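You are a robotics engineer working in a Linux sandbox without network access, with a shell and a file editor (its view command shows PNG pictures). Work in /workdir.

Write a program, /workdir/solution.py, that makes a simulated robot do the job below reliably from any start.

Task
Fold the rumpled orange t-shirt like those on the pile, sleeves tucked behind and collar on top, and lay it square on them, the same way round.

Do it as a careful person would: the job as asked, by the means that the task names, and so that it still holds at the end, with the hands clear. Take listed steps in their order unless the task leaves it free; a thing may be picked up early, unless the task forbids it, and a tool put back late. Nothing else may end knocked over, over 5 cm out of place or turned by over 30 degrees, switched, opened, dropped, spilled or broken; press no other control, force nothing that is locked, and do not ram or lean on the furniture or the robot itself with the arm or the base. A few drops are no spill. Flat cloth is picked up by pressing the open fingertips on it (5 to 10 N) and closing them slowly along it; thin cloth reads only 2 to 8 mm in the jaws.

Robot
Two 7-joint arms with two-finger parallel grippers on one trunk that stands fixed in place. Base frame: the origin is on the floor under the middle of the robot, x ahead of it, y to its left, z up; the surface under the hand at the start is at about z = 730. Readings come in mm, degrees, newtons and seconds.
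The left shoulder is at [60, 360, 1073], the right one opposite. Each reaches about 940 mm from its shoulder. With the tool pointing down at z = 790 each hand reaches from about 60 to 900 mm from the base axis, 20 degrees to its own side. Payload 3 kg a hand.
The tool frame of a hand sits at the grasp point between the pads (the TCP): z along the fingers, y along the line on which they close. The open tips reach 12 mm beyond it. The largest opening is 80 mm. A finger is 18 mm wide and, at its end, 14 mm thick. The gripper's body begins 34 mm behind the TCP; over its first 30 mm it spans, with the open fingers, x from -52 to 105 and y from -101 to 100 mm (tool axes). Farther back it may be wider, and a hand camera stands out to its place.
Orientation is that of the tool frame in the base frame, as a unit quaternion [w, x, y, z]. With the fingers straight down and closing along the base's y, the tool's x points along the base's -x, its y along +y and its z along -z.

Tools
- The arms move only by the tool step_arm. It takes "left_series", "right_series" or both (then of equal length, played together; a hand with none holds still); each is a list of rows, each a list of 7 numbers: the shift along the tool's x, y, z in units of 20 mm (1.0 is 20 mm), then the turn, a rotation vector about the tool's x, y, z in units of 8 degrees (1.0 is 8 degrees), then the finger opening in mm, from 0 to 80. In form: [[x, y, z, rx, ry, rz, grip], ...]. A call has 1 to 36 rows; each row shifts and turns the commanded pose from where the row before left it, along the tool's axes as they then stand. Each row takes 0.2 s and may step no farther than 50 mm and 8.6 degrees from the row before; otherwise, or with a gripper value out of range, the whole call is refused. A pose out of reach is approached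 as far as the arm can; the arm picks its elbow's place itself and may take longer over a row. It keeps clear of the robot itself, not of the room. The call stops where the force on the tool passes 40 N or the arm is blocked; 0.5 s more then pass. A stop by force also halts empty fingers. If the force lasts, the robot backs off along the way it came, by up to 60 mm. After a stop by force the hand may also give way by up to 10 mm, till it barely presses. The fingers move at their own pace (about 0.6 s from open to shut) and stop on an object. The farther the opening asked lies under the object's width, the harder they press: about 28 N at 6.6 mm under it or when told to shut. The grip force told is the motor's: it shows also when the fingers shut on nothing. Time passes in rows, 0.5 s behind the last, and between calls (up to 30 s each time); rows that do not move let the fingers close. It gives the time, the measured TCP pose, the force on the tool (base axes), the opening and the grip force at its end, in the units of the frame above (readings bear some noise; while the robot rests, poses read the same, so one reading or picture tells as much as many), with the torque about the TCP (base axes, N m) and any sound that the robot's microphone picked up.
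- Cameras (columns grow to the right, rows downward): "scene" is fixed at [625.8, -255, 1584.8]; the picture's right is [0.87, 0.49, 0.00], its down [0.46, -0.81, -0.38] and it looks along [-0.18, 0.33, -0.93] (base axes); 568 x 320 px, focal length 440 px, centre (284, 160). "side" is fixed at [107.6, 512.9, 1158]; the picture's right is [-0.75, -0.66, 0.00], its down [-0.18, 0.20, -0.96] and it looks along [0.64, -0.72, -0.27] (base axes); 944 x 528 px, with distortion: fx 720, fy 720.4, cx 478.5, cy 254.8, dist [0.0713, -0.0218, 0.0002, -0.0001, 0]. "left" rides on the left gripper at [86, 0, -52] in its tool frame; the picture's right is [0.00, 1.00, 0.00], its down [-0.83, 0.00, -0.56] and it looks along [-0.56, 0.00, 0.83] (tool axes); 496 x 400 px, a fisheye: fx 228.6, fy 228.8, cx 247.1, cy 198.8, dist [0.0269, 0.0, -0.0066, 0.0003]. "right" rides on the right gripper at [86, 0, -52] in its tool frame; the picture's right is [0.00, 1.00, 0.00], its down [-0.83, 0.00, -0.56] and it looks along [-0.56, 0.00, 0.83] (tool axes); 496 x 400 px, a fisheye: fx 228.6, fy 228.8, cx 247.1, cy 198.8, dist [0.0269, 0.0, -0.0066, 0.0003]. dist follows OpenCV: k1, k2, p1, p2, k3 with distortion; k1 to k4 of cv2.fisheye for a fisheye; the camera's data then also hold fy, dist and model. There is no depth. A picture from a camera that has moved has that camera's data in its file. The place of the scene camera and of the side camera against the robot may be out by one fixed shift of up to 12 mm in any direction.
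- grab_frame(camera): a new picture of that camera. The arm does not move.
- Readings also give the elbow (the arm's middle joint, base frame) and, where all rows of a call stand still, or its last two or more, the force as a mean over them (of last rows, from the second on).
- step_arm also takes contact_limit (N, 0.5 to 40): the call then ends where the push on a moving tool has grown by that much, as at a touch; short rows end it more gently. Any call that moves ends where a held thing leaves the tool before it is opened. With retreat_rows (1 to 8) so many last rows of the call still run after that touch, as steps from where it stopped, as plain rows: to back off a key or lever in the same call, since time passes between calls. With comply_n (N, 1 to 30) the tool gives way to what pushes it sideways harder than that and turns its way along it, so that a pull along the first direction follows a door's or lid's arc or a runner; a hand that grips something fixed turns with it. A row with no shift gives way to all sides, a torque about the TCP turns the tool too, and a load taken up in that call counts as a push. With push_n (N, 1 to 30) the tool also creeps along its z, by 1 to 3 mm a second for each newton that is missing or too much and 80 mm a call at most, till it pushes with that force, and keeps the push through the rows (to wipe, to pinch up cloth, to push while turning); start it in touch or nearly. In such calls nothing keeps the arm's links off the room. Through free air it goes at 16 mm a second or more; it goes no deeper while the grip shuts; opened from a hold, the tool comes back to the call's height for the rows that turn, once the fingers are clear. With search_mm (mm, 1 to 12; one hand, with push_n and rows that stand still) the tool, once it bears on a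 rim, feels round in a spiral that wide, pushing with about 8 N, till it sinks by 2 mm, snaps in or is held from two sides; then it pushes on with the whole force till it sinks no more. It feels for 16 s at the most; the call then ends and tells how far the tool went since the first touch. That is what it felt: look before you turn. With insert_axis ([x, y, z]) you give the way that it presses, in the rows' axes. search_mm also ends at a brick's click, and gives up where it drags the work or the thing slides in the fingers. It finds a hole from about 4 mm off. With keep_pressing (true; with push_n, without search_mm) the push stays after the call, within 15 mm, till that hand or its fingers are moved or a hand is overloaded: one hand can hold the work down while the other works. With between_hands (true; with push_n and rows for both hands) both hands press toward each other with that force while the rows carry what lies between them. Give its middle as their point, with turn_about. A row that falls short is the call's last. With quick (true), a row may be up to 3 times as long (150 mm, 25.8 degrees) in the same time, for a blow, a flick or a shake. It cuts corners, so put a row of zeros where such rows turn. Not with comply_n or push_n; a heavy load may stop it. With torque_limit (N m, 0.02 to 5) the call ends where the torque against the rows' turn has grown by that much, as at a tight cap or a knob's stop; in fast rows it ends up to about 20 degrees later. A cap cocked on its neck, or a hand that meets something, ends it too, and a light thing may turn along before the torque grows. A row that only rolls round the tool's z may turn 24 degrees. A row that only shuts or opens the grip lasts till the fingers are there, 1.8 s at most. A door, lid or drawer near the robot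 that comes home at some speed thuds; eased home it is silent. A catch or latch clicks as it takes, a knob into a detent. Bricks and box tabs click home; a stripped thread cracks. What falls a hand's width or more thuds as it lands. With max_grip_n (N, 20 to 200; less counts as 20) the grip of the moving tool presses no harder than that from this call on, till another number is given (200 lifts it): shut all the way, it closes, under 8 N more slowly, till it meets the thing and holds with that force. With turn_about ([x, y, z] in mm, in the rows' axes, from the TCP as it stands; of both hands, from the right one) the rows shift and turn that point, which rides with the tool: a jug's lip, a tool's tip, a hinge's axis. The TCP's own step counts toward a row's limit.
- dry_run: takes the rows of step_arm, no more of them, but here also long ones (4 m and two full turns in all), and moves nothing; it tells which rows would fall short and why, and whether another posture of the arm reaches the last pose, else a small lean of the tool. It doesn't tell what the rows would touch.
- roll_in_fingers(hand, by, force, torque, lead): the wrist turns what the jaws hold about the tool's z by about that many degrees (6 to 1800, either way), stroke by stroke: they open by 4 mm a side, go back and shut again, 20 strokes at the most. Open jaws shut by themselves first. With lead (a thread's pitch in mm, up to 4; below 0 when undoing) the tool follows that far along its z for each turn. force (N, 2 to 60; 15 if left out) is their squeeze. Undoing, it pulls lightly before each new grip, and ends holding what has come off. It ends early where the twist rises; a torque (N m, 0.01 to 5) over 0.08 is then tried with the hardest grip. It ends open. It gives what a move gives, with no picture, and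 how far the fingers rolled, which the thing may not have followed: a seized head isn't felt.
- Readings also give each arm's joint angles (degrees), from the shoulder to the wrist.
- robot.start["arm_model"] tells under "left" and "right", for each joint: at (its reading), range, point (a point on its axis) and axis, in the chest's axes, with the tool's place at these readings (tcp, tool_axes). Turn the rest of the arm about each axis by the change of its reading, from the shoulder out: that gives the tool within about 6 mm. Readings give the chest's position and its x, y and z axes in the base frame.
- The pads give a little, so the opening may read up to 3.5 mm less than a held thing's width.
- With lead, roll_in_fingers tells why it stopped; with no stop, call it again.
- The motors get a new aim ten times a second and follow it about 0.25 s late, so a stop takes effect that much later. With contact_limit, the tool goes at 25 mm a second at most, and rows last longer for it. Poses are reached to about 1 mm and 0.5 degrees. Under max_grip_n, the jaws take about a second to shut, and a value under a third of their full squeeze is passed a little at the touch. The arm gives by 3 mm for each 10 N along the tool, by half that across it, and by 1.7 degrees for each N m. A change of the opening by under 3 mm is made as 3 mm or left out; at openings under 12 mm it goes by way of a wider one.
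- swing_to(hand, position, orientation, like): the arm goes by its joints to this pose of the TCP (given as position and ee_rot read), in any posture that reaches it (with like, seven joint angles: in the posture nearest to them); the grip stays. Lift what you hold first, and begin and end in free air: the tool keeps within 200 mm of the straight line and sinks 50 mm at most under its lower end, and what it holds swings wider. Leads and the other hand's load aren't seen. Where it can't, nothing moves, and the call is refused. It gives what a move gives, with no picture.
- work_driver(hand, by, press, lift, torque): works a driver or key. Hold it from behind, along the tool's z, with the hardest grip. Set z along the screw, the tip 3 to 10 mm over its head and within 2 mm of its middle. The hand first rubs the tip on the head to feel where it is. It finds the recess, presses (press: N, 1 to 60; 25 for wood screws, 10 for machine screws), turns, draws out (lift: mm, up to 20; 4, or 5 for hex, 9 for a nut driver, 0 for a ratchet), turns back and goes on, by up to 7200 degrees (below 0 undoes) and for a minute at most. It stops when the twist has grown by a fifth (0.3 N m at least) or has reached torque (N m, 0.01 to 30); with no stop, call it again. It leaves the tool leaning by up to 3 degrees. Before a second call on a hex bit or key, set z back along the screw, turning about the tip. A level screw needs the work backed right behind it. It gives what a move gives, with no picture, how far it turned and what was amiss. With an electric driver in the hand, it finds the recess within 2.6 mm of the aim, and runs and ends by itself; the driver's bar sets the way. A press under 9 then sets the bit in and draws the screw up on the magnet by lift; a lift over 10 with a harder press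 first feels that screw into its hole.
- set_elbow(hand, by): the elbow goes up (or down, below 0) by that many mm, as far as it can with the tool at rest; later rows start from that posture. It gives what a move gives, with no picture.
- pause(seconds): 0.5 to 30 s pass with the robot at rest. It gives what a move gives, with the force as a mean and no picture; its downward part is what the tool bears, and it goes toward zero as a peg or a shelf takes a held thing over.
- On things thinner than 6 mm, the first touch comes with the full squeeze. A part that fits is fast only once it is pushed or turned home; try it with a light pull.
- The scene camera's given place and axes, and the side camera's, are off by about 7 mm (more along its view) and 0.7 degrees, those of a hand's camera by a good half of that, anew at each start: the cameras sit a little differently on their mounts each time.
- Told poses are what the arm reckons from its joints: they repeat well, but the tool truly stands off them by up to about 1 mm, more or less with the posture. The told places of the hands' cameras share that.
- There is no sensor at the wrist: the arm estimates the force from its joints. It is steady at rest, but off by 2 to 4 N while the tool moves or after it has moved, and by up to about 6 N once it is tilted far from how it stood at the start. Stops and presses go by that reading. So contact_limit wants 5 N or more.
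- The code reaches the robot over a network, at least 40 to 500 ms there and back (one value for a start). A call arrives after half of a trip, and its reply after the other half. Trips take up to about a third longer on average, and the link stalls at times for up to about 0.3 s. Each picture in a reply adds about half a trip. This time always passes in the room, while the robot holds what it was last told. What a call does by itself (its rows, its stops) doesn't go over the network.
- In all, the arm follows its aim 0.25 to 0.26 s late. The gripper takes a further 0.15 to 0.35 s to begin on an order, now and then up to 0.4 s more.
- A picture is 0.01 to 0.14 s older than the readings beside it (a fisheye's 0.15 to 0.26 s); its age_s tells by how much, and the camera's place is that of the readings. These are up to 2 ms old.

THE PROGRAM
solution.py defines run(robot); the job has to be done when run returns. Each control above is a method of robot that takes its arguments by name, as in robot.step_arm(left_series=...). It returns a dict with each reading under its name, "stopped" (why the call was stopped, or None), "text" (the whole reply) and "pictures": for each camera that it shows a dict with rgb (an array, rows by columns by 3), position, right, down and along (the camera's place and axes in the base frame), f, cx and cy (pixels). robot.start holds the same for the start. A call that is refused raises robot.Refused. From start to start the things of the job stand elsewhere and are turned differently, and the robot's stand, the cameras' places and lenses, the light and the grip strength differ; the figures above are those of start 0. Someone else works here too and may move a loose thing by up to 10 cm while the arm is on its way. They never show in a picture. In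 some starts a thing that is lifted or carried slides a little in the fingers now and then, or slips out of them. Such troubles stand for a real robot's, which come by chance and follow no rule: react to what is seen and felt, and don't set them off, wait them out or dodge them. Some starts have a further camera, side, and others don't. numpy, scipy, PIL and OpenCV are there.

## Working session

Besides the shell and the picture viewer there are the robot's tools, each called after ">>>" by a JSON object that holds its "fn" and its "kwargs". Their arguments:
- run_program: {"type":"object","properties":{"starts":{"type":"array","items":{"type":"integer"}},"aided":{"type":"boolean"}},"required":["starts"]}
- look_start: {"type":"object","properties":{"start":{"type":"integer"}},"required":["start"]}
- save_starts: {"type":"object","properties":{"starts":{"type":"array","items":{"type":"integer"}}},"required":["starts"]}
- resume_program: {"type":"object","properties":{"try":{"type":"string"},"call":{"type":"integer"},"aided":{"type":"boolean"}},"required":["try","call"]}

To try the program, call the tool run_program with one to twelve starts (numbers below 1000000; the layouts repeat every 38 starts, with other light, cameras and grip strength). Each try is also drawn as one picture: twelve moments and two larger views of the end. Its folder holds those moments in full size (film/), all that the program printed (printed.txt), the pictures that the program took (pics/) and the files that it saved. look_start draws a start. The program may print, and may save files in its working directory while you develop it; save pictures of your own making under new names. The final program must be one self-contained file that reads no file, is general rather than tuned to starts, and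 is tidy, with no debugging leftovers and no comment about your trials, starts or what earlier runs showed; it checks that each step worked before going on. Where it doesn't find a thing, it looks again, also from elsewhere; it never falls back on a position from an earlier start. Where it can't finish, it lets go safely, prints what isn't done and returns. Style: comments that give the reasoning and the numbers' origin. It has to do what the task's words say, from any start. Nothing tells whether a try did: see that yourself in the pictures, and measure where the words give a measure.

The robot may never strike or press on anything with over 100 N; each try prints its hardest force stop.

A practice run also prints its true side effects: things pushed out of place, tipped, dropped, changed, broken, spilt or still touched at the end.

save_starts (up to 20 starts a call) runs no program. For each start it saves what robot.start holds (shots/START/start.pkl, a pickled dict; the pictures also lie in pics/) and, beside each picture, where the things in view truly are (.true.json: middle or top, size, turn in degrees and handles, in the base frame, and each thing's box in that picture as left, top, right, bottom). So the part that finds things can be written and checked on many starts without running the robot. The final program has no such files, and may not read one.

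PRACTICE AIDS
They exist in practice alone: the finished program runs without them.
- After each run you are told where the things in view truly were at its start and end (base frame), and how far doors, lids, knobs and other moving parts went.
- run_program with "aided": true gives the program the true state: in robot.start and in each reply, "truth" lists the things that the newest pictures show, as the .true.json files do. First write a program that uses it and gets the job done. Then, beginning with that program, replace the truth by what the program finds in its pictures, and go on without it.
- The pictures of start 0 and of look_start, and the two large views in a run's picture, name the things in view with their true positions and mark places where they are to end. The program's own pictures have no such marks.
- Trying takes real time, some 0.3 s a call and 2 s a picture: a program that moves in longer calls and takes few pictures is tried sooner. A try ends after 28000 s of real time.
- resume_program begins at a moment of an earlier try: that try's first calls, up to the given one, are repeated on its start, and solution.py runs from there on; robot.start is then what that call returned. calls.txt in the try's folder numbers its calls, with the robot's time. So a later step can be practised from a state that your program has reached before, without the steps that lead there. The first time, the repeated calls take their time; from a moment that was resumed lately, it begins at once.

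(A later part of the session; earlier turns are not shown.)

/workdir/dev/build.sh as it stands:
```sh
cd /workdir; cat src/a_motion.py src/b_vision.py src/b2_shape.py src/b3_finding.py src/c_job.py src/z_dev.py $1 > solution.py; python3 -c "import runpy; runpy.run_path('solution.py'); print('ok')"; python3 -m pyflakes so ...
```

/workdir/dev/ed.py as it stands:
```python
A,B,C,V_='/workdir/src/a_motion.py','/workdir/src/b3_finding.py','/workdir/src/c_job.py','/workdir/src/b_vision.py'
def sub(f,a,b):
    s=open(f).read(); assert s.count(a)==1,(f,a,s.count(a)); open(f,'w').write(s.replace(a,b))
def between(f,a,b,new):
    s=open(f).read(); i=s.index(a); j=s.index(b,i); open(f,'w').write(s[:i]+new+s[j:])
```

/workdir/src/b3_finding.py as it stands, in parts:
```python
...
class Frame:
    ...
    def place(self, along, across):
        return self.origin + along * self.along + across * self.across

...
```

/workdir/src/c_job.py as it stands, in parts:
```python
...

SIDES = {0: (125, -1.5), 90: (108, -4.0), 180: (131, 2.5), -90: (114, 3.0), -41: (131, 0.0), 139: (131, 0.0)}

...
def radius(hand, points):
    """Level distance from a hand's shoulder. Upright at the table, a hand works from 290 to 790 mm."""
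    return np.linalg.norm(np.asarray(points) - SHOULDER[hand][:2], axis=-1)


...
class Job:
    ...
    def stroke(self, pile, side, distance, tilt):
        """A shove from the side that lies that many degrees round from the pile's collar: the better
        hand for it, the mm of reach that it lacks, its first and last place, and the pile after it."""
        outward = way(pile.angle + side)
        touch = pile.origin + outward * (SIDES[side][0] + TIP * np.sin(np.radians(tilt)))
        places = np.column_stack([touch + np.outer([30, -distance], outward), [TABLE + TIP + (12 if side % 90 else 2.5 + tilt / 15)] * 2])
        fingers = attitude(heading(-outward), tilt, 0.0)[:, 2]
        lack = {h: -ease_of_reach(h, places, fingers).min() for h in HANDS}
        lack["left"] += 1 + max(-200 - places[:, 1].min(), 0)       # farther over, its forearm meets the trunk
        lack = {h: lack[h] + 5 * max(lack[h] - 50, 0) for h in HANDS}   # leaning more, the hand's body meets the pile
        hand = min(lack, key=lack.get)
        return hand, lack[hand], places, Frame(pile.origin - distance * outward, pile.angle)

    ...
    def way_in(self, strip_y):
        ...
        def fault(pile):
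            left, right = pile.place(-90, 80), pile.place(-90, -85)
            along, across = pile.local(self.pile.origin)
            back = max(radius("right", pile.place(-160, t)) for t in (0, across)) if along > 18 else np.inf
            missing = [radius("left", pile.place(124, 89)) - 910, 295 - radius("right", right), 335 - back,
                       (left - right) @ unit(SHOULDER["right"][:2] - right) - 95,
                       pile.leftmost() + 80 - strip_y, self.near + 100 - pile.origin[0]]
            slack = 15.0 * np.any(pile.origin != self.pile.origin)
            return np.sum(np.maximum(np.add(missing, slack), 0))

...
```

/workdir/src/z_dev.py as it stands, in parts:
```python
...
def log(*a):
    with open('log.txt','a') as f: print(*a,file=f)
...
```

View /workdir/view/a.jpg

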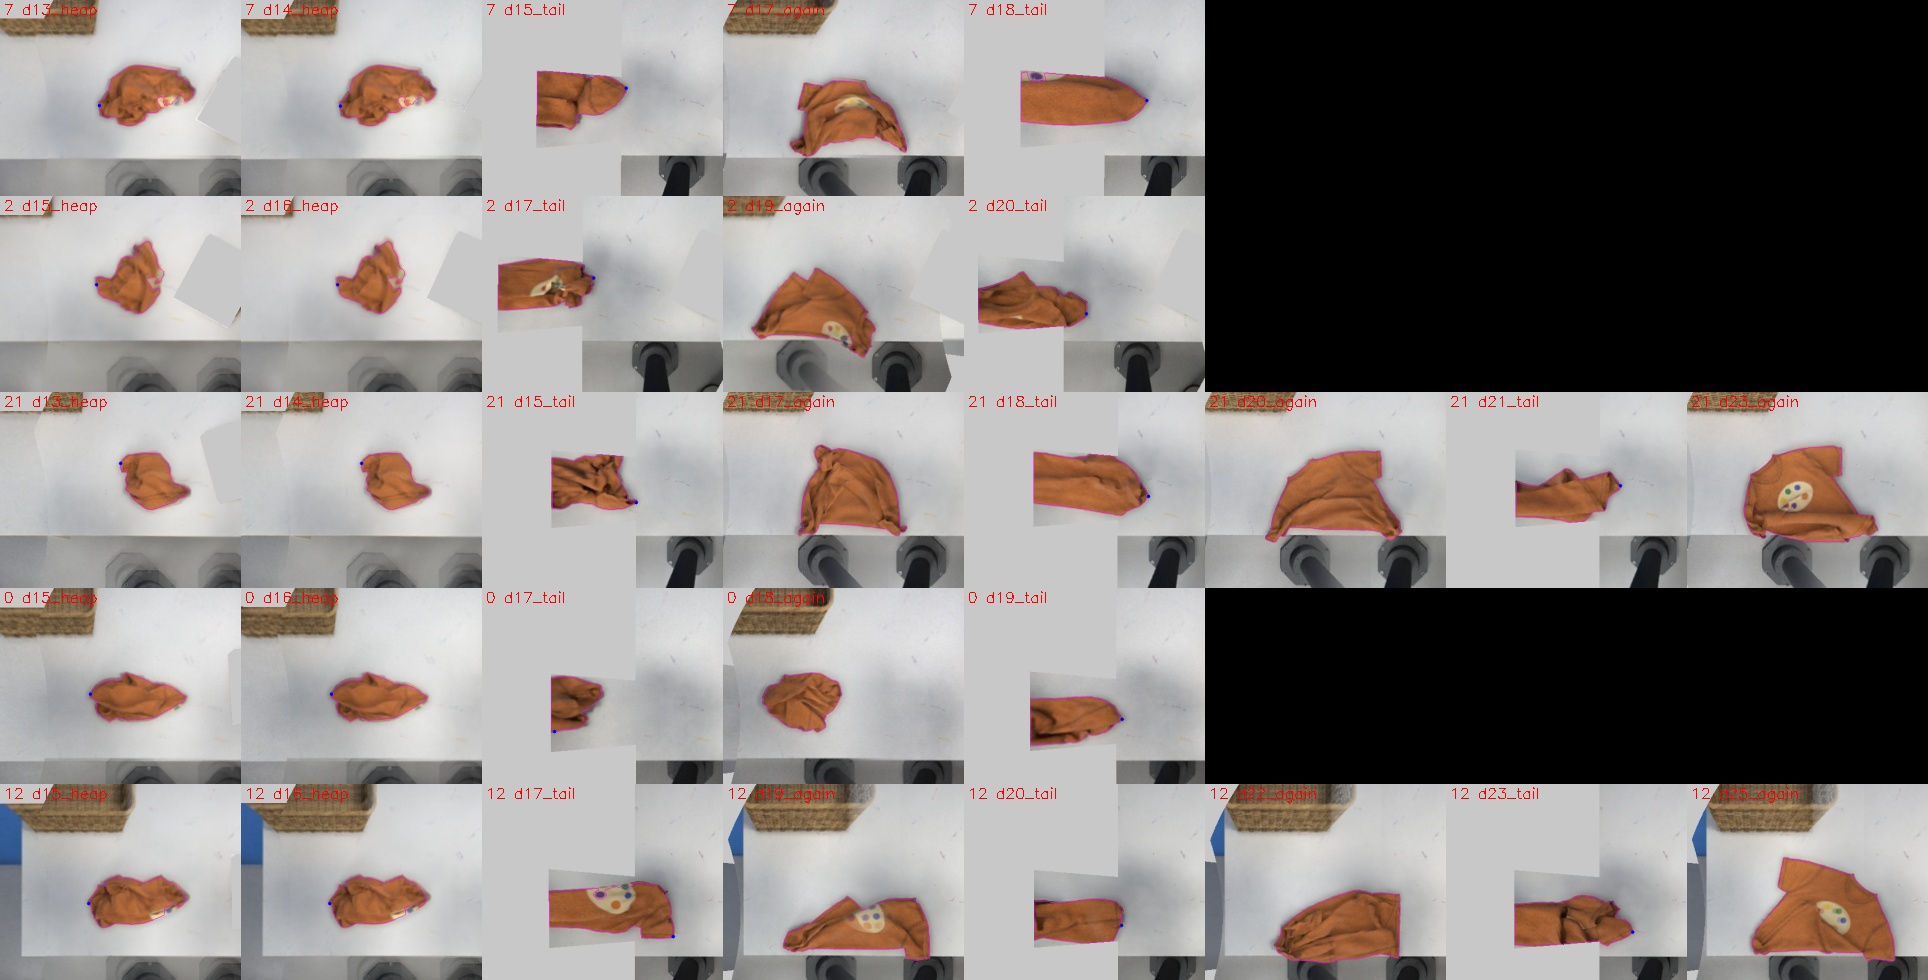

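```bash
cd /workdir && python3 - <<'E'
import re,glob,numpy as np
print('again pinches')
for f in sorted(glob.glob('runs/0[23]*_start*/log.txt')):
    if f[5:8]<'027': continue
    L=open(f).read().split('\n')
    for i,l in enumerate(L):
        if l.startswith('variant again'):
            ab=L[i+1]; m=re.findall(r'\[([-\d.]+), ([-\d.]+)\], np.float64\(([-\d.]+)',ab)
            if len(m)<2: continue
            (lx,ly,lp),(rx,ry,rp)=np.array(m,float)
            rest=[]
            for x in L[i+1:]:
                if x.startswith(('pinched','TROUBLE','stack')): rest.append(re.sub(r"[{}']",'',x)[:50])
                if x.startswith(('TROUBLE','stack')): break
            print(f[5:-8],'R',round(np.hypot(rx-60,ry+360)),rp,'L',round(np.hypot(lx-60,ly-360)),lp,rest)
print('spans')
P=[]
for f in sorted(glob.glob('runs/0[23]*_start*/log.txt')):
    if f[5:8]<'029': continue
    S=[]
    for l in open(f):
        if l.startswith('TROUBLE'): break
        if l.startswith('lie'): S.append(np.array(re.search(r'span \[(.*)\]',l).group(1).split(),float))
    for a,b in zip(S[1:],S[2:]): P.append((int(f[5:8]),*a,*b))
P=np.array(P)
for r in (29,30,31):
    k=P[:,0]==r; print(r,k.sum(),P[k,1:].mean(0).round(1),P[k,1:].std(0).round(1)); P[k,1:]-=P[k,1:].mean(0)
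for j in (0,2):
    a,b=P[:,1+j],P[:,4+j]; s=np.polyfit(a,b,1)[0]; print(j,'slope',round(s,2),'r',np.corrcoef(a,b)[0,1].round(2),'sd',b.std().round(1),(b-s*a).std().round(1))
E
awk '/variant carry/{f=1} /variant again/{f=0} f' runs/031_start17/log.txt | cut -c1-230; grep -E '^(route|shove|pile)' runs/031_start17/log.txt
```

```text
again pinches
028_start0 R 433 16.0 L 715 12.0 ['pinched left: 2.6, right: 3.3', 'pinched left: 0.0, right: 0.0', 'pinched left: 0.0, right: 0.0', 'TROUBLE a pinch caught nothing [run, work, check_s']
028_start11 R 517 20.0 L 655 8.0 ['pinched left: 7.7, right: 3.6', 'stack over [12. 10.] neck [95.  4.] angle -2.2 mis']
028_start11 R 513 20.0 L 654 8.0 ['pinched left: 6.3, right: 3.7', 'stack over [ 2. 13.] neck [96. -4.] angle -5.3 mis']
028_start12 R 401 12.0 L 701 16.0 ['pinched left: 6.4, right: 3.3', 'pinched right: 5.5', 'stack over [14. 33.] neck [93. -6.] angle -6.7 mis']
028_start12 R 393 11.0 L 700 17.0 ['pinched left: 7.5, right: 3.5', 'stack over [ 3. 31.] neck [99. -2.] angle -5.2 mis']
028_start14 R 351 1.0 L 756 20.0 ['pinched left: 7.6, right: 6.7', 'stack over [11. 11.] neck [98.  1.] angle 1.1 misf']
028_start14 R 333 0.0 L 761 20.0 ['pinched left: 7.4, right: 7.4', 'stack over [-0. 23.] neck [100.   1.] angle 1.0 mi']
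028_start19 R 591 20.0 L 741 8.0 ['pinched left: 8.2, right: 4.4', 'stack over [ 1. 18.] neck [103.  23.] angle 7.3 mi']
028_start19 R 576 20.0 L 738 8.0 ['pinched left: 8.5, right: 8.2', 'stack over [ 1. 24.] neck [98.  5.] angle 2.5 misf']
028_start22 R 449 15.0 L 653 13.0 ['pinched left: 7.2, right: 6.1', 'stack over [16. 13.] neck [99.  1.] angle -3.2 mis']
028_start22 R 436 13.0 L 650 15.0 ['pinched left: 5.8, right: 4.7', 'stack over [ 3. 16.] neck [96. 11.] angle -0.3 mis']
028_start25 R 310 0.0 L 639 20.0 ['pinched left: 8.4, right: 6.2', 'stack over [ 6. 12.] neck [96. -2.] angle -0.3 mis']
028_start25 R 296 0.0 L 641 20.0 ['pinched left: 6.7, right: 7.0', 'stack over [ 5. 15.] neck [89. -0.] angle -1.0 mis']
028_start30 R 467 20.0 L 690 8.0 ['pinched left: 4.0, right: 2.6', 'pinched right: 3.6', 'stack over [15. 19.] neck [86. -8.] angle -0.6 mis']
028_start30 R 459 19.0 L 701 9.0 ['pinched left: 5.0, right: 2.0', 'pinched right: 0.0', 'pinched right: 0.0', 'TROUBLE a pinch caught nothing [run, work, check_s']
028_start30 R 507 20.0 L 744 8.0 ['pinched left: 0.0, right: 0.0', 'pinched left: 0.0, right: 0.0', 'pinched left: 0.0, right: 0.0', 'TROUBLE a pinch caught nothing [run, work, check_s']
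028_start32 R 450 15.0 L 650 13.0 ['pinched left: 7.5, right: 6.1', 'stack over [ 8. 13.] neck [100.   8.] angle -2.5 m']
028_start32 R 439 14.0 L 649 14.0 ['pinched left: 6.7, right: 5.8', 'stack over [ 2. 14.] neck [103.  -5.] angle -7.1 m']
028_start33 R 444 14.0 L 649 14.0 ['pinched left: 5.8, right: 4.8', 'stack over [13.  7.] neck [97. 13.] angle 0.6 misf']
028_start33 R 443 14.0 L 646 14.0 ['pinched left: 4.9, right: 5.3', 'stack over [ 8. 14.] neck [99.  4.] angle -3.6 mis']
028_start5 R 470 20.0 L 727 8.0 ['pinched left: 7.8, right: 7.2', 'stack over [-2. 16.] neck [103.   9.] angle -1.2 m']
028_start5 R 461 19.0 L 738 9.0 ['pinched left: 7.5, right: 7.7', 'stack over [-2. 13.] neck [98.  6.] angle -2.9 mis']
029_start27 R 365 7.0 L 660 20.0 ['pinched left: 7.9, right: 5.1', 'stack over [3. 9.] neck [102.  22.] angle 3.7 misf']
029_start29 R 461 19.0 L 687 9.0 ['pinched left: 7.3, right: 5.5', 'stack over [ 3. 11.] neck [103.  15.] angle 0.2 mi']
029_start9 R 428 15.0 L 701 13.0 ['pinched left: 8.8, right: 5.6', 'stack over [10.  6.] neck [100.   5.] angle 4.3 mi']
030_start1 R 527 20.0 L 717 8.0 ['pinched left: 7.3, right: 5.2', 'stack over [ 3. 14.] neck [105.   5.] angle -1.3 [']
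030_start26 R 334 3.0 L 615 20.0 ['pinched left: 7.8, right: 4.2', 'stack over [19. 16.] neck [100.  -5.] angle 0.3 [1']
030_start28 R 310 0.0 L 658 20.0 ['pinched left: 6.9, right: 7.8', 'stack over [18. 16.] neck [102.  -1.] angle 0.2 [1']
030_start37 R 456 17.0 L 757 11.0 ['pinched left: 6.6, right: 4.6', 'stack over [17. 22.] neck [104.   3.] angle 1.5 [2']
031_start0 R 439 17.0 L 729 11.0 ['pinched left: 6.6, right: 4.0', 'stack over [-1. 11.] neck [104.  20.] angle 0.8 [1']
031_start12 R 409 13.0 L 704 15.0 ['pinched left: 6.6, right: 3.3', 'stack over [18. 15.] neck [108.  13.] angle 3.0 [1']
031_start17 R 206 22.0 L 556 20.0 ['pinched left: 5.3, right: 0.0', 'pinched right: 0.0', 'pinched right: 0.0', 'TROUBLE a pinch caught nothing [run, work, _c, che']
031_start2 R 488 18.0 L 644 10.0 ['pinched left: 3.6, right: 4.0', 'stack over [6. 5.] neck [102.   8.] angle -0.7 [5.']
spans
29 12 [94.7 94.1 87.8 99.6 90.5 88.7] [10.5  6.5 10.9  7.3  7.4  8.6]
30 14 [ 97.3  96.2 105.6  94.7  87.5 106.5] [6.2 8.2 9.9 4.5 8.  6.9]
31 14 [97.1 96.9 95.9 97.6 91.5 95.8] [ 7.1  7.1 11.3  5.8  8.1 11.2]
0 slope 0.09 r 0.13 sd 5.9 5.8
2 slope 0.46 r 0.54 sd 9.1 7.7
variant carry half 94 free 195 skew 5
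abreast {'left': ([446.0, -3.0], np.float64(20.0)), 'right': ([258.0, -9.0], np.float64(0.0))}
#151 [938s t=360.0] step 12  | l [446,107,953] F[0,0,0] w47.5 q[7,6,24,128,5,66,-147] | r [258,-118,953] F[0,-2,-1] w47.5 q[19,-39,36,169,37,48,17] 
#152 [939s t=361.7] swin 0 {'hand': 'left'} | l [446,108,953] F[-2,0,0] w47.5 q[-15,8,46,128,2,66,-145] 
#153 [940s t=363.6] swin 0 {'hand': 'right'} | r [258,-119,952] F[0,0,0] w47.5 q[39,-34,12,171,17,41,31] 
#154 dry every row is in reach
PERFORM carry 19 {(0.5, 0.5): inf}
abreast {'left': ([446.0, -3.0], np.float64(20.0)), 'right': ([258.0, -9.0], np.float64(0.0))}
#155 [942s t=365.8] step 4  | l [446,-2,832] F[-1,0,0] w47.5 q[2,35,40,116,-14,56,-126] | r [258,-10,833] F[1,-2,-1] w47.5 q[40,6,20,158,6,11,49] 
#156 [943s t=367.1] step 2  | l [446,-3,798] F[0,0,0] w47.5 q[4,39,37,116,-17,52,-125] | r [258,-8,798] F[1,-2,0] w47.5 q[44,14,15,157,0,5,52] 
#157 [950s t=369.2] step 6  | l [446,-2,757] F[-2,1,0] w47.5 q[6,44,34,114,-19,49,-124] | r [258,-8,754] F[0,0,0] w47.5 q[49,23,9,155,-2,-3,54] 
#158 [1012s t=375.7] step 4 {'push_n': 7.0} | l [443,-2,749] F[-2,1,8] w7.9 q[7,45,34,114,-20,48,-124] | r [259,-8,748] F[-1,-3,8] w6.4 q[49,25,9,154,-2,-3,53] 
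pinched {'left': 7.9, 'right': 6.4}
#159 [1062s t=382.6] step 30  | l [413,-88,1015] F[1,0,0] w7.3 q[-10,1,62,133,10,27,-25] | r [487,-264,1002] F[-1,2,0] w4.4 q[48,-16,-36,144,-12,50,-90] 
#160 [1096s t=387.1] step 18  | l [205,-176,804] F[2,-2,2] w7.3 q[51,29,23,127,-79,26,78] | r [288,-347,805] F[-1,2,0] w4.4 q[53,-3,-53,171,2,33,-112] 
#161 [1110s t=389.0] step 1  | l [204,-174,804] F[-1,0,0] w59.4 q[51,29,23,127,-80,26,78] | r [286,-346,804] F[-1,-1,3] w60.1 q[53,-3,-53,171,3,33,-113] 
#162 [1124s t=391.3] step 6  | l [148,-198,810] F[1,1,-1] w59.4 q[49,31,26,127,-76,14,75] | r [232,-369,810] F[0,0,1] w60.5 q[49,-3,-53,171,-4,47,-113] 
#163 [1134s t=393.7] step 6  | l [149,-47,950] F[1,0,0] w59.4 q[48,-19,37,164,24,13,-5] | r [232,-369,950] F[0,1,-1] w60.5 q[32,-46,-39,170,-21,84,-94] 
#164 [1136s t=397.8] step 16  | l [428,559,1134] F[-3,1,1] w59.4 q[20,-34,-41,134,-22,74,-99] 
#165 [1138s t=400.2] swin 0 {'hand': 'left'} | l [430,560,1130] F[-1,0,2] w59.4 q[-26,-24,-2,135,-1,69,-118] 
#166 [1139s t=403.5] step 8  | r [399,-242,1070] F[-1,1,0] w80.1 q[37,-28,-9,146,-22,74,-52] 
#167 pic right corners=[[447,-323,775],[347,-98,784],[171,-183,788],[241,-370,783]] top_z=807 own_corners=[[365,-124,780],[426,-289,773],[364,-204,784],[320,-162,786]] lies_open=0.3 neck=[433,-213,773] P[334,-226]23 P[337,-230]20
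#168 [1141s t=406.0] step 5  | r [399,-38,1070] F[0,1,0] w80.1 q[45,-5,4,122,-13,78,-37] 
stack over [18. 27.] neck [ 99. -20.] angle -7.2 [26.7, 14.5, 20.3, 11.2, 7.2, 3.2, 256.0] True 1.07
pile [ 407. -418.] 20.9
route 659 [(-90, 200), (139, 100)]
shove -90 200 right 0 [ 458. -553.  744.]
pile [ 336. -221.] 22.6
route 315 [(139, 80), (90, 40)]
shove 139 80 left 5 [ 183. -170.  754.]
shove trouble a move fell short: out of reach
pile [ 336. -221.] 22.3
route 316 [(139, 80), (90, 40)]
shove 139 80 left 6 [ 184. -169.  754.]
shove trouble a move fell short: out of reach
pile [ 336. -221.] 22.5
route 314 [(139, 80), (90, 40)]
shove 139 80 left 5 [ 183. -169.  754.]
shove trouble a move fell short: out of reach
pile [ 336. -221.] 22.5
route 280 [(90, np.float64(209.97000777238748))]
shove 90 210 right 0 [282. -90. 746.]
route 0 []
```

```bash
cd /workdir && awk '/^shove -90 200/{f=1} /variant carry/{f=0} f' runs/031_start17/log.txt | cut -c1-260 | sed -n 1,48p; grep -h -B14 'shove trouble' runs/0[23]*_start*/log.txt | grep -E '^shove' | sort | uniq -c | sort -rn | head -20; grep -l 'shove trouble' runs/0[23]*_start*/log.txt; ls dev
```

```text
shove -90 200 right 0 [ 458. -553.  744.]
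#93 [857s t=224.2] step 5  | r [459,-555,932] F[-1,-1,1] w79.4 q[40,-11,-67,147,-17,38,-121] 
#94 [858s t=227.1] swin 0 {'hand': 'right'} | r [458,-553,930] F[-1,0,0] w79.4 q[-22,-5,-4,148,-1,37,-133] 
#95 dry every row is in reach
PERFORM shove 35 {(0.0,): inf}
#96 [859s t=229.6] step 6  | r [458,-553,804] F[-1,-1,1] w79.4 q[-22,16,-3,147,3,17,-136] 
#97 [860s t=231.9] step 7  | r [459,-553,746] F[-1,1,0] w79.4 q[-24,26,-1,144,4,9,-136] 
#98 [865s t=237.0] step 21  | r [376,-338,744] F[0,0,-1] w79.6 q[5,20,2,166,10,-6,-112] 
#99 [867s t=239.7] step 5  | r [386,-360,930] F[1,1,-1] w79.4 q[9,-25,-11,168,-8,37,-102] 
#100 [868s t=242.1] step 4  | r [400,-254,1070] F[0,1,1] w79.4 q[10,-30,15,148,-12,70,-63] 
#101 pic right corners=[[455,-21,745],[446,199,748],[222,181,739],[241,-28,745]] top_z=766 own_corners=[[406,197,746],[274,194,749],[370,112,735],[410,112,740]] lies_open=0.29 neck=[330,196,732] P[334,-226]23 P[337,-230]20
pile [ 336. -221.] 22.6
route 315 [(139, 80), (90, 40)]
shove 139 80 left 5 [ 183. -170.  754.]
#102 [871s t=246.4] step 8  | r [431,-558,1131] F[0,0,0] w79.4 q[-2,-27,-23,135,-11,71,-109] 
#103 [873s t=251.2] step 18  | l [184,-170,930] F[0,2,0] w79.6 q[19,21,59,126,-26,46,74] 
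#104 [875s t=254.2] swin 0 {'hand': 'left'} | l [183,-170,930] F[-1,1,-1] w79.6 q[86,11,-9,128,3,42,55] 
#105 dry left hand would fall short: row 14 (row 14: the arm would meet the robot's body; short by 4.0 mm and 0.0 degrees; another posture of the arm reaches the last pose)
#106 [877s t=257.3] swin 0 {'hand': 'left'} | l [184,-169,930] F[-1,1,-1] w79.6 q[32,15,45,127,-16,43,68] 
#107 dry left hand would fall short: row 14 (row 14: the arm would meet the robot's body; short by 4.0 mm and 0.0 degrees; another posture of the arm reaches the last pose)
#108 [878s t=259.9] swin 0 {'hand': 'left'} | l [183,-170,930] F[-2,1,0] w79.6 q[4,41,78,124,-50,57,90] 
#109 dry left hand would fall short: row 14 (row 14: the arm would meet the robot's body; short by 4.0 mm and 0.0 degrees; another posture of the arm reaches the last pose)
#110 [881s t=264.0] swin 0 {'hand': 'left'} | l [183,-170,930] F[-1,1,-2] w79.6 q[85,10,-8,128,2,42,55] 
PERFORM shove 35 {(0.0,): 14, (0.5,): 14, (1.0,): 14}
#111 [882s t=266.1] step 6  | l [183,-170,805] F[0,1,2] w79.6 q[84,26,-7,128,7,26,52] 
#112 [883s t=268.2] step 6  | l [183,-170,758] F[0,1,2] w79.6 q[83,33,-5,126,8,21,51]  left hand out of reach, approached as far as the arm can: row 6 (row 6: the arm would meet the robot's body; short by 3.0 mm and 0.0 degrees)
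#113 [884s t=269.3] step 11  | l [184,-170,756] F[0,0,1] w79.6 q[83,33,-5,126,8,21,51]  left hand out of reach, approached as far as the arm can: row 1 (row 1: the arm would meet the robot's body; short by 6.0 mm and 0.0 degrees)
shove trouble a move fell short: out of reach
#114 [885s t=271.0] step 4  | l [170,-165,930] F[-1,0,-1] w79.6 q[86,10,-8,129,2,41,57] 
#115 [887s t=275.5] step 18  | l [428,560,1130] F[-1,-2,1] w79.6 q[55,-65,-57,131,-50,96,-75] 
#116 [889s t=278.9] swin 0 {'hand': 'left'} | l [430,560,1130] F[-2,0,1] w79.6 q[-27,-24,-1,135,-1,69,-118] 
#117 [891s t=282.0] step 7  | r [412,-268,1071] F[0,1,1] w79.4 q[8,-29,14,147,-12,69,-65] 
pile [ 336. -221.] 22.3
route 316 [(139, 80), (90, 40)]
shove 139 80 left 6 [ 184. -169.  754.]
#119 [894s t=286.1] step 7  | r [430,-559,1131] F[0,0,0] w79.4 q[-1,-27,-23,135,-11,70,-109] 
#120 [897s t=291.5] step 18  | l [185,-172,934] F[0,0,0] w79.6 q[20,19,58,126,-23,45,73] 
#121 [899s t=294.5] swin 0 {'hand': 'left'} | l [184,-170,930] F[-1,1,-1] w79.6 q[86,11,-9,128,2,42,55] 
#122 dry every row is in reach
PERFORM shove 35 {(0.0,): inf}
#123 [900s t=297.0] step 6  | l [183,-170,804] F[1,0,2] w79.6 q[83,26,-6,128,6,26,52] 
#124 [901s t=299.1] step 6  | l [184,-170,756] F[-1,1,2] w79.6 q[82,33,-4,126,7,21,52] 
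#125 [902s t=300.2] step 11  | l [184,-170,756] F[-1,1,2] w79.6 q[82,33,-4,126,7,21,52]  left hand out of reach, approached as far as the arm can: row 1 (row 1: the arm would meet the robot's body; short by 6.0 mm and 0.0 degrees)
shove trouble a move fell short: out of reach
#126 [903s t=301.9] step 4  | l [169,-165,929] F[-1,0,1] w79.6 q[85,9,-7,130,1,41,58] 
#127 [905s t=306.5] step 18  | l [432,560,1131] F[-1,0,0] w79.6 q[56,-64,-58,130,-50,96,-75] 
#128 [907s t=309.9] swin 0 {'hand': 'left'} | l [430,560,1130] F[0,1,0] w79.6 q[-26,-25,-2,135,-1,69,-118] 
#129 [908s t=312.2] step 7  | r [412,-266,1070] F[-1,1,-1] w79.4 q[8,-29,14,147,-13,69,-64] 
     17 shove trouble a move fell short: stopped in row 7 (right hand): the force on the tool passed its limit at 40 N (the readings are from after the stop); the commanded pose is now the measured one
     16 shove trouble a move fell short: stopped in row 8 (right hand): the force on the tool passed its limit at 40 N (the readings are from after the stop); the commanded pose is now the measured one
      9 shove trouble a move fell short: stopped in row 9 (right hand): the force on the tool passed its limit at 40 N (the readings are from after the stop); the commanded pose is now the measured one
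      4 shove trouble a move fell short: stopped in row 11 (right hand): the force on the tool passed its limit at 40 N (the readings are from after the stop); the commanded pose is now the measured one
      4 shove trouble a move fell short: stopped in row 10 (right hand): the force on the tool passed its limit at 40 N (the readings are from after the stop); the commanded pose is now the measured one
      3 shove trouble a move fell short: stopped in row 6 (right hand): the force on the tool passed its limit at 40 N (the readings are from after the stop); the commanded pose is now the measured one
      3 shove trouble a move fell short: out of reach
      2 shove trouble a move fell short: stopped in row 5 (right hand): the force on the tool passed its limit at 40 N (the readings are from after the stop); the commanded pose is now the measured one
      2 shove trouble a move fell short: stopped in row 4 (right hand): the force on the tool passed its limit at 40 N (the readings are from after the stop); the commanded pose is now the measured one
      2 shove trouble a move fell short: stopped in row 14 (right hand): the force on the tool passed its limit at 40 N (the readings are from after the stop); the commanded pose is now the measured one
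      1 shove trouble a move fell short: stopped in row 5 (right hand): the arm was blocked (arm near the robot's body); the commanded pose is now the measured one
      1 shove trouble a move fell short: stopped in row 3 (right hand): the force on the tool passed its limit at 40 N (the readings are from after the stop); the commanded pose is now the measured one
      1 shove trouble a move fell short: stopped in row 22 (right hand): the force on the tool passed its limit at 40 N (the readings are from after the stop); the commanded pose is now the measured one
      1 shove trouble a move fell short: stopped in row 17 (right hand): the force on the tool passed its limit at 40 N (the readings are from after the stop); the commanded pose is now the measured one
      1 shove trouble a move fell short: stopped in row 13 (right hand): the force on the tool passed its limit at 40 N (the readings are from after the stop); the commanded pose is now the measured one
      1 shove trouble a move fell short: stopped in row 10 (left hand): the force on the tool passed its limit at 40 N (the readings are from after the stop); the commanded pose is now the measured one
      1 shove 90 71 right 0 [ 618. -281.  754.]
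      1 shove 90 70 right 0 [ 618. -184.  754.]
      1 shove 90 67 right 0 [ 713. -191.  754.]
      1 shove 90 65 right 0 [ 593. -371.  754.]
runs/020_start40/log.txt
runs/021_start10/log.txt
runs/022_start1/log.txt
runs/022_start11/log.txt
runs/022_start26/log.txt
runs/022_start28/log.txt
runs/022_start7/log.txt
runs/023_start0/log.txt
runs/023_start11/log.txt
runs/023_start13/log.txt
runs/023_start14/log.txt
runs/023_start21/log.txt
runs/023_start22/log.txt
runs/023_start28/log.txt
runs/023_start29/log.txt
runs/023_start32/log.txt
runs/026_start12/log.txt
runs/026_start30/log.txt
runs/026_start32/log.txt
runs/027_start11/log.txt
runs/027_start22/log.txt
runs/028_start22/log.txt
runs/028_start33/log.txt
runs/029_start23/log.txt
runs/030_start24/log.txt
runs/031_start12/log.txt
runs/031_start17/log.txt
a_motion_014.py
a_motion_015.py
a_motion_017.py
b3_028.py
b3_finding_018.py
b3_finding_019.py
b3_finding_026.py
banana.py
banana2.py
basket.py
brief.sh
build.sh
c_job_010.py
c_job_014.py
c_job_015.py
c_job_016.py
c_job_017.py
c_job_018.py
c_job_019.py
c_job_021.py
c_job_022.py
c_job_023.py
c_job_026.py
c_job_027.py
c_job_028.py
c_job_029.py
c_job_030.py
cam.py
crop.py
ed.py
endcal.py
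endcal2.py
endcal3.py
ends.py
fails.sh
fake.py
fake2.py
fake3.py
fake4.py
fake_script.py
first.py
hang.py
hangs.py
hemp.py
kin.py
layouts.pkl
layouts.py
lib0.py
mid.py
mont.py
neck.py
pilepics.py
reg.py
ridge.py
routes.py
score.py
sh.py
sheet.py
show.py
sides.py
sol_008.py
sol_018.py
solution_028.py
stages.py
stick.py
summ.py
t1.py
t10.py
t11.py
t12.py
t13.py
t14.py
t15.py
t16.py
t2.py
t3.py
t4.py
t5.py
t6.py
t7.py
t8.py
t9.py
tails.py
v1.py
v2.py
v3.py
v4.py
x_push.py
x_push2.py
x_rehearse.py
zoom.py
```

```bash
cd /workdir && cat dev/routes.py; python3 dev/routes.py > /tmp/r0.txt; cat /tmp/r0.txt | cut -c1-200; grep -hE '^shove [-0-9]+ [0-9]+ left' runs/02[3-9]_*/log.txt runs/03*/log.txt | awk '{print}' | sed -E 's/ +/ /g' | sort -u | awk -F'[][]' '{split($2,a," "); if (a[1]+0<330) print}' | head -40
```

```text
import sys,pickle,runpy,os,time,numpy as np
os.makedirs('/tmp/f',exist_ok=True); os.chdir('/tmp/f')
g=runpy.run_path('/workdir/solution.py'); G=g['run'].__globals__; G.update(g); globals().update({k:v for k,v in g.items() if not k.startswith('__')})
class R: start=pickle.load(open(f'/workdir/shots/0/start.pkl','rb'))
for n,(near,c,a) in pickle.load(open('/workdir/dev/layouts.pkl','rb')).items():
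    if len(sys.argv)>1 and str(n) not in sys.argv[1:]: continue
    j=Job(R); j.near=near; j.pile=home=Frame(c,wrap(a)); j.yc=max(j.pile.leftmost()+339,130,0.37*j.xn); T=[]
    def shove(side,d,tilt=0.):
        hand,lack,(f,l),p=j.stroke(j.pile,side,d,tilt); j.pile=p; T.append(f'({side},{d:.0f}){hand[0]}'+(f'!{lack:.0f}' if lack>2 else '')); return p.origin
    j.shove=shove; j.park=j.locate_pile=lambda *a:None
    fold=min(j.yc+240,j.y_limit+45)-236; T.append(f'| fold {fold:.0f}')
    t=time.time()
    for leg in j.way_in(fold): shove(*leg)
    p=j.pile; T.append(f'-> {p.origin.round().astype(int)} L{radius("left",p.place(124,80)):.0f} R{radius("right",p.place(-90,-80)):.0f} gap{fold-p.leftmost():.0f} |')
    for _ in range(3):
        along,across=j.pile.local(home.origin)
        a_,b=(180 if along>0 else 0,abs(along)),(90 if across<0 else -90,abs(across))
        legs=j.route([[],[a_],[b],[a_,b],[b,a_]],lambda p:max(np.linalg.norm(p.origin-home.origin)-18,0),20.)
        if not legs: break
        shove(*legs[0],20.)
    print(n,int(near),np.round(c).astype(int),round(wrap(a)),*T,f'{time.time()-t:.1f}s')
0 340 [ 686 -355] 1 | fold 74 (-41,80)r -> [ 625 -304] L900 R477 gap268 | (90,52)r (180,60)r 0.4s
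1 432 [ 703 -377] 31 | fold 138 (-90,180)r -> [ 610 -223] L763 R515 gap206 | (90,180)r 0.4s
2 456 [ 668 -204] -28 | fold 155 (0,40)r -> [ 633 -185] L895 R479 gap188 | (180,40)r 0.8s
3 280 [ 583 -421] 18 | fold 45 -> [ 583 -421] L908 R491 gap326 | 0.4s
4 324 [ 672 -410] -18 | fold 63 (-41,160)r -> [ 590 -273] L898 R421 gap196 | (90,105)r (180,121)r 0.4s
5 380 [ 625 -501] 5 | fold 102 (-90,180)r -> [ 609 -322] L890 R469 gap306 | (90,180)r 0.4s
6 186 [ 484 -540] 10 | fold -21 (-90,180)r -> [ 453 -363] L799 R333 gap214 | (90,180)r 0.4s
7 386 [ 614 -321] -31 | fold 106 (0,80)r -> [ 545 -280] L897 R372 gap231 | (180,80)r 0.4s
8 296 [ 668 -239] -2 | fold 46 -> [ 668 -239] L902 R517 gap173 | 0.4s
9 342 [ 682 -355] -5 | fold 75 (-41,100)r -> [ 613 -283] L892 R456 gap241 | (90,66)r (180,75)r 0.4s
10 190 [ 381 -311] -3 | fold -18 (-90,40)r (139,120)r -> [ 469 -354] L836 R323 gap222 | (-90,39)r (0,91)r 0.4s
11 488 [ 801 -301] -28 | fold 140 (-41,260)r!14 (90,60)l -> [ 680 -111] L894 R549 gap99 | (90,111)l (180,196)r 0.4s
13 360 [ 650 -586] 16 | fold 88 (-90,240)r -> [ 584 -355] L866 R470 gap306 | (90,240)r 0.4s
14 240 [ 490 -420] -8 | fold 17 -> [ 490 -420] L913 R353 gap313 | 0.4s
15 336 [ 576 -468] 14 | fold 71 (-90,100)r -> [ 552 -371] L860 R438 gap308 | (90,100)r 0.4s
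16 384 [ 568 -424] 1 | fold 105 (-90,60)r -> [ 567 -364] L899 R427 gap359 | (90,60)r 0.4s
17 190 [ 405 -424] 21 | fold -18 (-90,220)r (139,120)l!16 -> [ 439 -260] L684 R324 gap97 | (0,91)r (90,141)r 0.5s
18 240 [ 482 -465] -22 | fold 17 (-90,180)r -> [ 549 -298] L894 R377 gap169 | (90,180)r 0.4s
19 404 [ 733 -364] 12 | fold 119 (-90,140)r -> [ 704 -227] L891 R574 gap215 | (90,140)r 0.4s
20 386 [ 638 -348] -3 | fold 106 (-41,60)r -> [ 595 -306] L889 R441 gap299 | (90,39)r (180,45)r 0.4s
21 450 [ 760 -403] 16 | fold 151 (-90,180)r -> [ 710 -230] L888 R587 gap244 | (90,180)r 0.4s
22 390 [ 746 -331] -27 | fold 109 (-41,100)r (0,100)r -> [ 619 -193] L888 R464 gap151 | (90,66)r (180,175)r 0.3s
23 284 [ 588 -497] -19 | fold 46 (-90,80)r (-41,140)r -> [ 544 -300] L885 R373 gap205 | (180,106)r (90,172)r 0.4s
24 290 [ 668 -465] -16 | fold 46 (-41,200)r -> [ 559 -297] L888 R391 gap206 | (180,151)r (90,131)r 0.4s
25 246 [ 459 -276] -28 | fold 21 (-90,40)r -> [ 478 -241] L816 R314 gap109 | (90,40)r 0.4s
26 240 [ 479 -245] 10 | fold 17 -> [ 479 -245] L730 R345 gap135 | 0.4s
27 294 [ 626 -390] -18 | fold 46 (-41,120)r -> [ 564 -287] L889 R395 gap193 | (90,79)r (180,91)r 0.4s
28 190 [ 391 -209] -12 | fold -18 (139,140)r -> [ 475 -321] L837 R311 gap172 | (-90,92)r (0,106)r 0.4s
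29 238 [ 580 -500] -11 | fold 15 (-90,260)r -> [ 630 -245] L895 R469 gap131 | (90,260)r 0.4s
30 388 [ 763 -345] -2 | fold 108 (-41,160)r!36 -> [ 646 -236] L882 R496 gap232 | (90,105)r (180,121)r 0.5s
31 342 [ 631 -445] -7 | fold 75 (-90,40)r (-41,100)r -> [ 569 -331] L897 R412 gap285 | (90,106)r (180,75)r 0.4s
32 390 [ 718 -432] -27 | fold 109 (-41,260)r -> [ 621 -191] L888 R465 gap149 | (90,171)r (180,196)r 0.4s
33 406 [ 749 -349] -29 | fold 120 (-41,120)r (0,100)r -> [ 620 -188] L889 R466 gap155 | (90,79)r (180,191)r 0.4s
34 400 [ 592 -444] 19 | fold 116 (-90,140)r -> [ 546 -312] L801 R431 gap286 | (90,140)r 0.4s
35 336 [ 680 -269] -20 | fold 71 (-41,80)r -> [ 641 -199] L896 R484 gap127 | (90,52)r (180,60)r 0.4s
36 382 [ 692 -453] 24 | fold 103 (-90,180)r -> [ 619 -289] L827 R511 gap244 | (90,180)r 0.4s
37 346 [ 647 -403] 8 | fold 78 (-41,80)r -> [ 580 -359] L887 R451 gap314 | (90,52)r (180,60)r 0.4s
shove 139 80 left 5 [ 183. -169. 754.]
shove 139 80 left 5 [ 183. -170. 754.]
shove 139 80 left 6 [ 184. -169. 754.]
```

```bash
cd /workdir && PYTHONPATH=dev python3 - <<'E'
from ed import *
sub(C,'-41: (131, 0.0), 139: (131, 0.0)}','-41: (131, 0.0), 139: (131, 0.0), -139: (131, 0.0)}')
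sub(C,'max(-200 - places[:, 1].min(), 0)','max(np.max(-places[:, 1] - np.minimum(0.8 * places[:, 0], 200)), 0)')
E
sh dev/build.sh; python3 dev/routes.py > /tmp/r1.txt; diff <(sed 's/ [0-9.]*s$//' /tmp/r0.txt) <(sed 's/ [0-9.]*s$//' /tmp/r1.txt); tail -1 /tmp/r1.txt; cat dev/sides.py | head -30; grep -hE -A12 '^shove (139|-41) ' runs/03[01]_start{10,28}/log.txt | grep -E '^(shove|pile)'
```

```text
ok
2c2
< 1 432 [ 703 -377] 31 | fold 138 (-90,180)r -> [ 610 -223] L763 R515 gap206 | (90,180)r
---
> 1 432 [ 703 -377] 31 | fold 138 (-139,180)r -> [ 759 -206] L878 R664 gap189 | (90,118)r
17c17
< 17 190 [ 405 -424] 21 | fold -18 (-90,220)r (139,120)l!16 -> [ 439 -260] L684 R324 gap97 | (0,91)r (90,141)r
---
> 17 190 [ 405 -424] 21 | fold -18 (-139,140)r -> [ 471 -300] L735 R359 gap138 | (0,106)r (90,92)r
34c34
< 34 400 [ 592 -444] 19 | fold 116 (-90,140)r -> [ 546 -312] L801 R431 gap286 | (90,140)r
---
> 34 400 [ 592 -444] 19 | fold 116 (-139,120)r -> [ 652 -340] L899 R540 gap315 | (0,91)r!28 (90,79)r
37 346 [ 647 -403] 8 | fold 78 (-41,80)r -> [ 580 -359] L887 R451 gap314 | (90,52)r (180,60)r 0.7s
"sides.py RUN regex cols [starts]: enlarged crops of the side camera's pictures round the orange things"
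import sys,glob,re,cv2,numpy as np
run,pat,cols=sys.argv[1],re.compile(sys.argv[2]),int(sys.argv[3]); ims=[]
ds=sorted(glob.glob(f'/workdir/runs/{run}_start*'),key=lambda d:int(d.split('start')[1]))
if len(sys.argv)>4: ds=[d for d in ds if d.split('start')[1] in sys.argv[4].split(',')]
for d in ds:
    fs=[f for f in sorted(glob.glob(d+'/s*.jpg')) if pat.search(f)]
    for f in fs[-1:]:
        im=cv2.imread(f); b,g,r=[im[...,k].astype(float)+3 for k in range(3)]
        m=cv2.morphologyEx(((r/g>1.45)&(g/b>1.2)&(r>70)).astype(np.uint8),cv2.MORPH_OPEN,np.ones((5,5)))
        n,lab,st,c=cv2.connectedComponentsWithStats(m)
        if n<2: continue
        x,y,w,h,_=st[1+np.argmax(st[1:,4])]; W=max(w*1.15,h*1.8); k=470/W
        o=cv2.warpAffine(im,np.array([[k,0,235-k*(x+w/2)],[0,k,140-k*(y+h/2)]]),(470,280),flags=cv2.INTER_CUBIC)
        cv2.putText(o,d.split('start')[1]+' '+f.split('/')[-1][:-4],(4,14),0,0.5,(0,160,0),2); ims.append(o)
while len(ims)%cols: ims.append(ims[0]*0)
cv2.imwrite('/workdir/view/a.jpg',np.vstack([np.hstack(ims[i:i+cols]) for i in range(0,len(ims),cols)]),[1,88])
shove 139 120 right 0 [ 266. -159.  754.]
pile [ 478. -333.] 5.5
shove 139 140 right 0 [298. -82. 754.]
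pile [ 488. -307.] -3.2
```

```bash
cd /workdir && PYTHONPATH=dev python3 - <<'E'
from ed import *
sub(C,'''            missing = [radius("left", pile.place(124, 89)) - 910, 295 - radius("right", right), 335 - back,
''','''            front = radius("right", pile.place(160, 0)) if along < -18 else 0.0
            missing = [radius("left", pile.place(124, 89)) - 910, 295 - radius("right", right), 335 - back, front - 690,
''')
E
sh dev/build.sh; python3 dev/routes.py > /tmp/r1.txt; diff <(sed 's/ [0-9.]*s$//' /tmp/r0.txt) <(sed 's/ [0-9.]*s$//' /tmp/r1.txt); grep -E 'force on the tool' -B7 runs/031_start12/log.txt runs/031_start0/log.txt | cut -c1-250
```

```text
ok
17c17
< 17 190 [ 405 -424] 21 | fold -18 (-90,220)r (139,120)l!16 -> [ 439 -260] L684 R324 gap97 | (0,91)r (90,141)r
---
> 17 190 [ 405 -424] 21 | fold -18 (-139,140)r -> [ 471 -300] L735 R359 gap138 | (0,106)r (90,92)r
runs/031_start12/log.txt-route 203 [(180, np.float64(132.67598369520763))]
runs/031_start12/log.txt-shove 180 133 right 0 [ 408. -426.  746.]
runs/031_start12/log.txt-#178 [1285s t=378.8] step 15  | r [407,-427,930] F[-1,-2,1] w80.1 q[-4,-23,-10,171,-12,20,9] 
runs/031_start12/log.txt-#179 dry every row is in reach
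runs/031_start12/log.txt-PERFORM shove 35 {(0.0,): inf}
runs/031_start12/log.txt-#180 [1286s t=380.6] step 6  | r [408,-425,805] F[-1,-2,2] w80.1 q[4,12,-20,170,-18,-16,15] 
runs/031_start12/log.txt-#181 [1288s t=382.4] step 6  | r [407,-426,745] F[-1,-1,1] w80.1 q[4,29,-17,165,-16,-29,16] 
runs/031_start12/log.txt:#182 [1291s t=385.7] step 15  | r [541,-436,745] F[-2,-1,0] w80.1 q[-5,32,-7,143,-19,-10,20] stopped in row 14 (right hand): the force on the tool passed its limit at 40 N (the readings are from after the stop); the commanded
runs/031_start12/log.txt:shove trouble a move fell short: stopped in row 14 (right hand): the force on the tool passed its limit at 40 N (the readings are from after the stop); the commanded pose is now the measured one
--
runs/031_start0/log.txt-#189 pic left corners=[[578,-22,753],[607,288,752],[511,289,738],[551,-20,740]] top_z=813 own_corners=[[498,260,732],[517,212,731],[634,174,737],[556,188,764]] lies_open=0.23 neck=[508,83,782] 
runs/031_start0/log.txt-#191 [1441s t=480.9] step 12  | l [500,200,1200] F[1,-3,0] w79.9 q[32,-16,-9,116,-7,82,-65] | r [501,-200,1200] F[1,0,1] w79.9 q[35,-16,-12,116,-8,82,-64] 
runs/031_start0/log.txt-near 337.0 pile [ 669. -351.] 3.4 yc 136 xn 367.0
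runs/031_start0/log.txt-#194 [1445s t=485.2] step 9  | r [428,-559,1129] F[1,-1,2] w79.9 q[19,-34,-40,134,-22,74,-100] 
runs/031_start0/log.txt-#195 [1446s t=487.5] swin 0 {'hand': 'right'} | r [430,-560,1130] F[0,2,2] w79.9 q[-26,-25,-2,135,-1,69,-118] 
runs/031_start0/log.txt-#196 [1448s t=490.7] step 11  | l [580,295,794] F[1,-1,-1] w43.9 q[22,26,-13,131,15,23,-97] 
runs/031_start0/log.txt-#197 [1453s t=492.8] step 6  | l [579,297,745] F[0,-1,2] w43.9 q[19,34,-10,129,17,19,-98] 
runs/031_start0/log.txt:#198 [1460s t=494.9] step 4 {'push_n': 7.0} | l [580,296,742] F[0,-3,1] w14.2 q[19,34,-10,129,17,18,-98] stopped in row 3 (left hand): the force on the tool passed its limit at 40 N (the readings are from after the stop); the 
```

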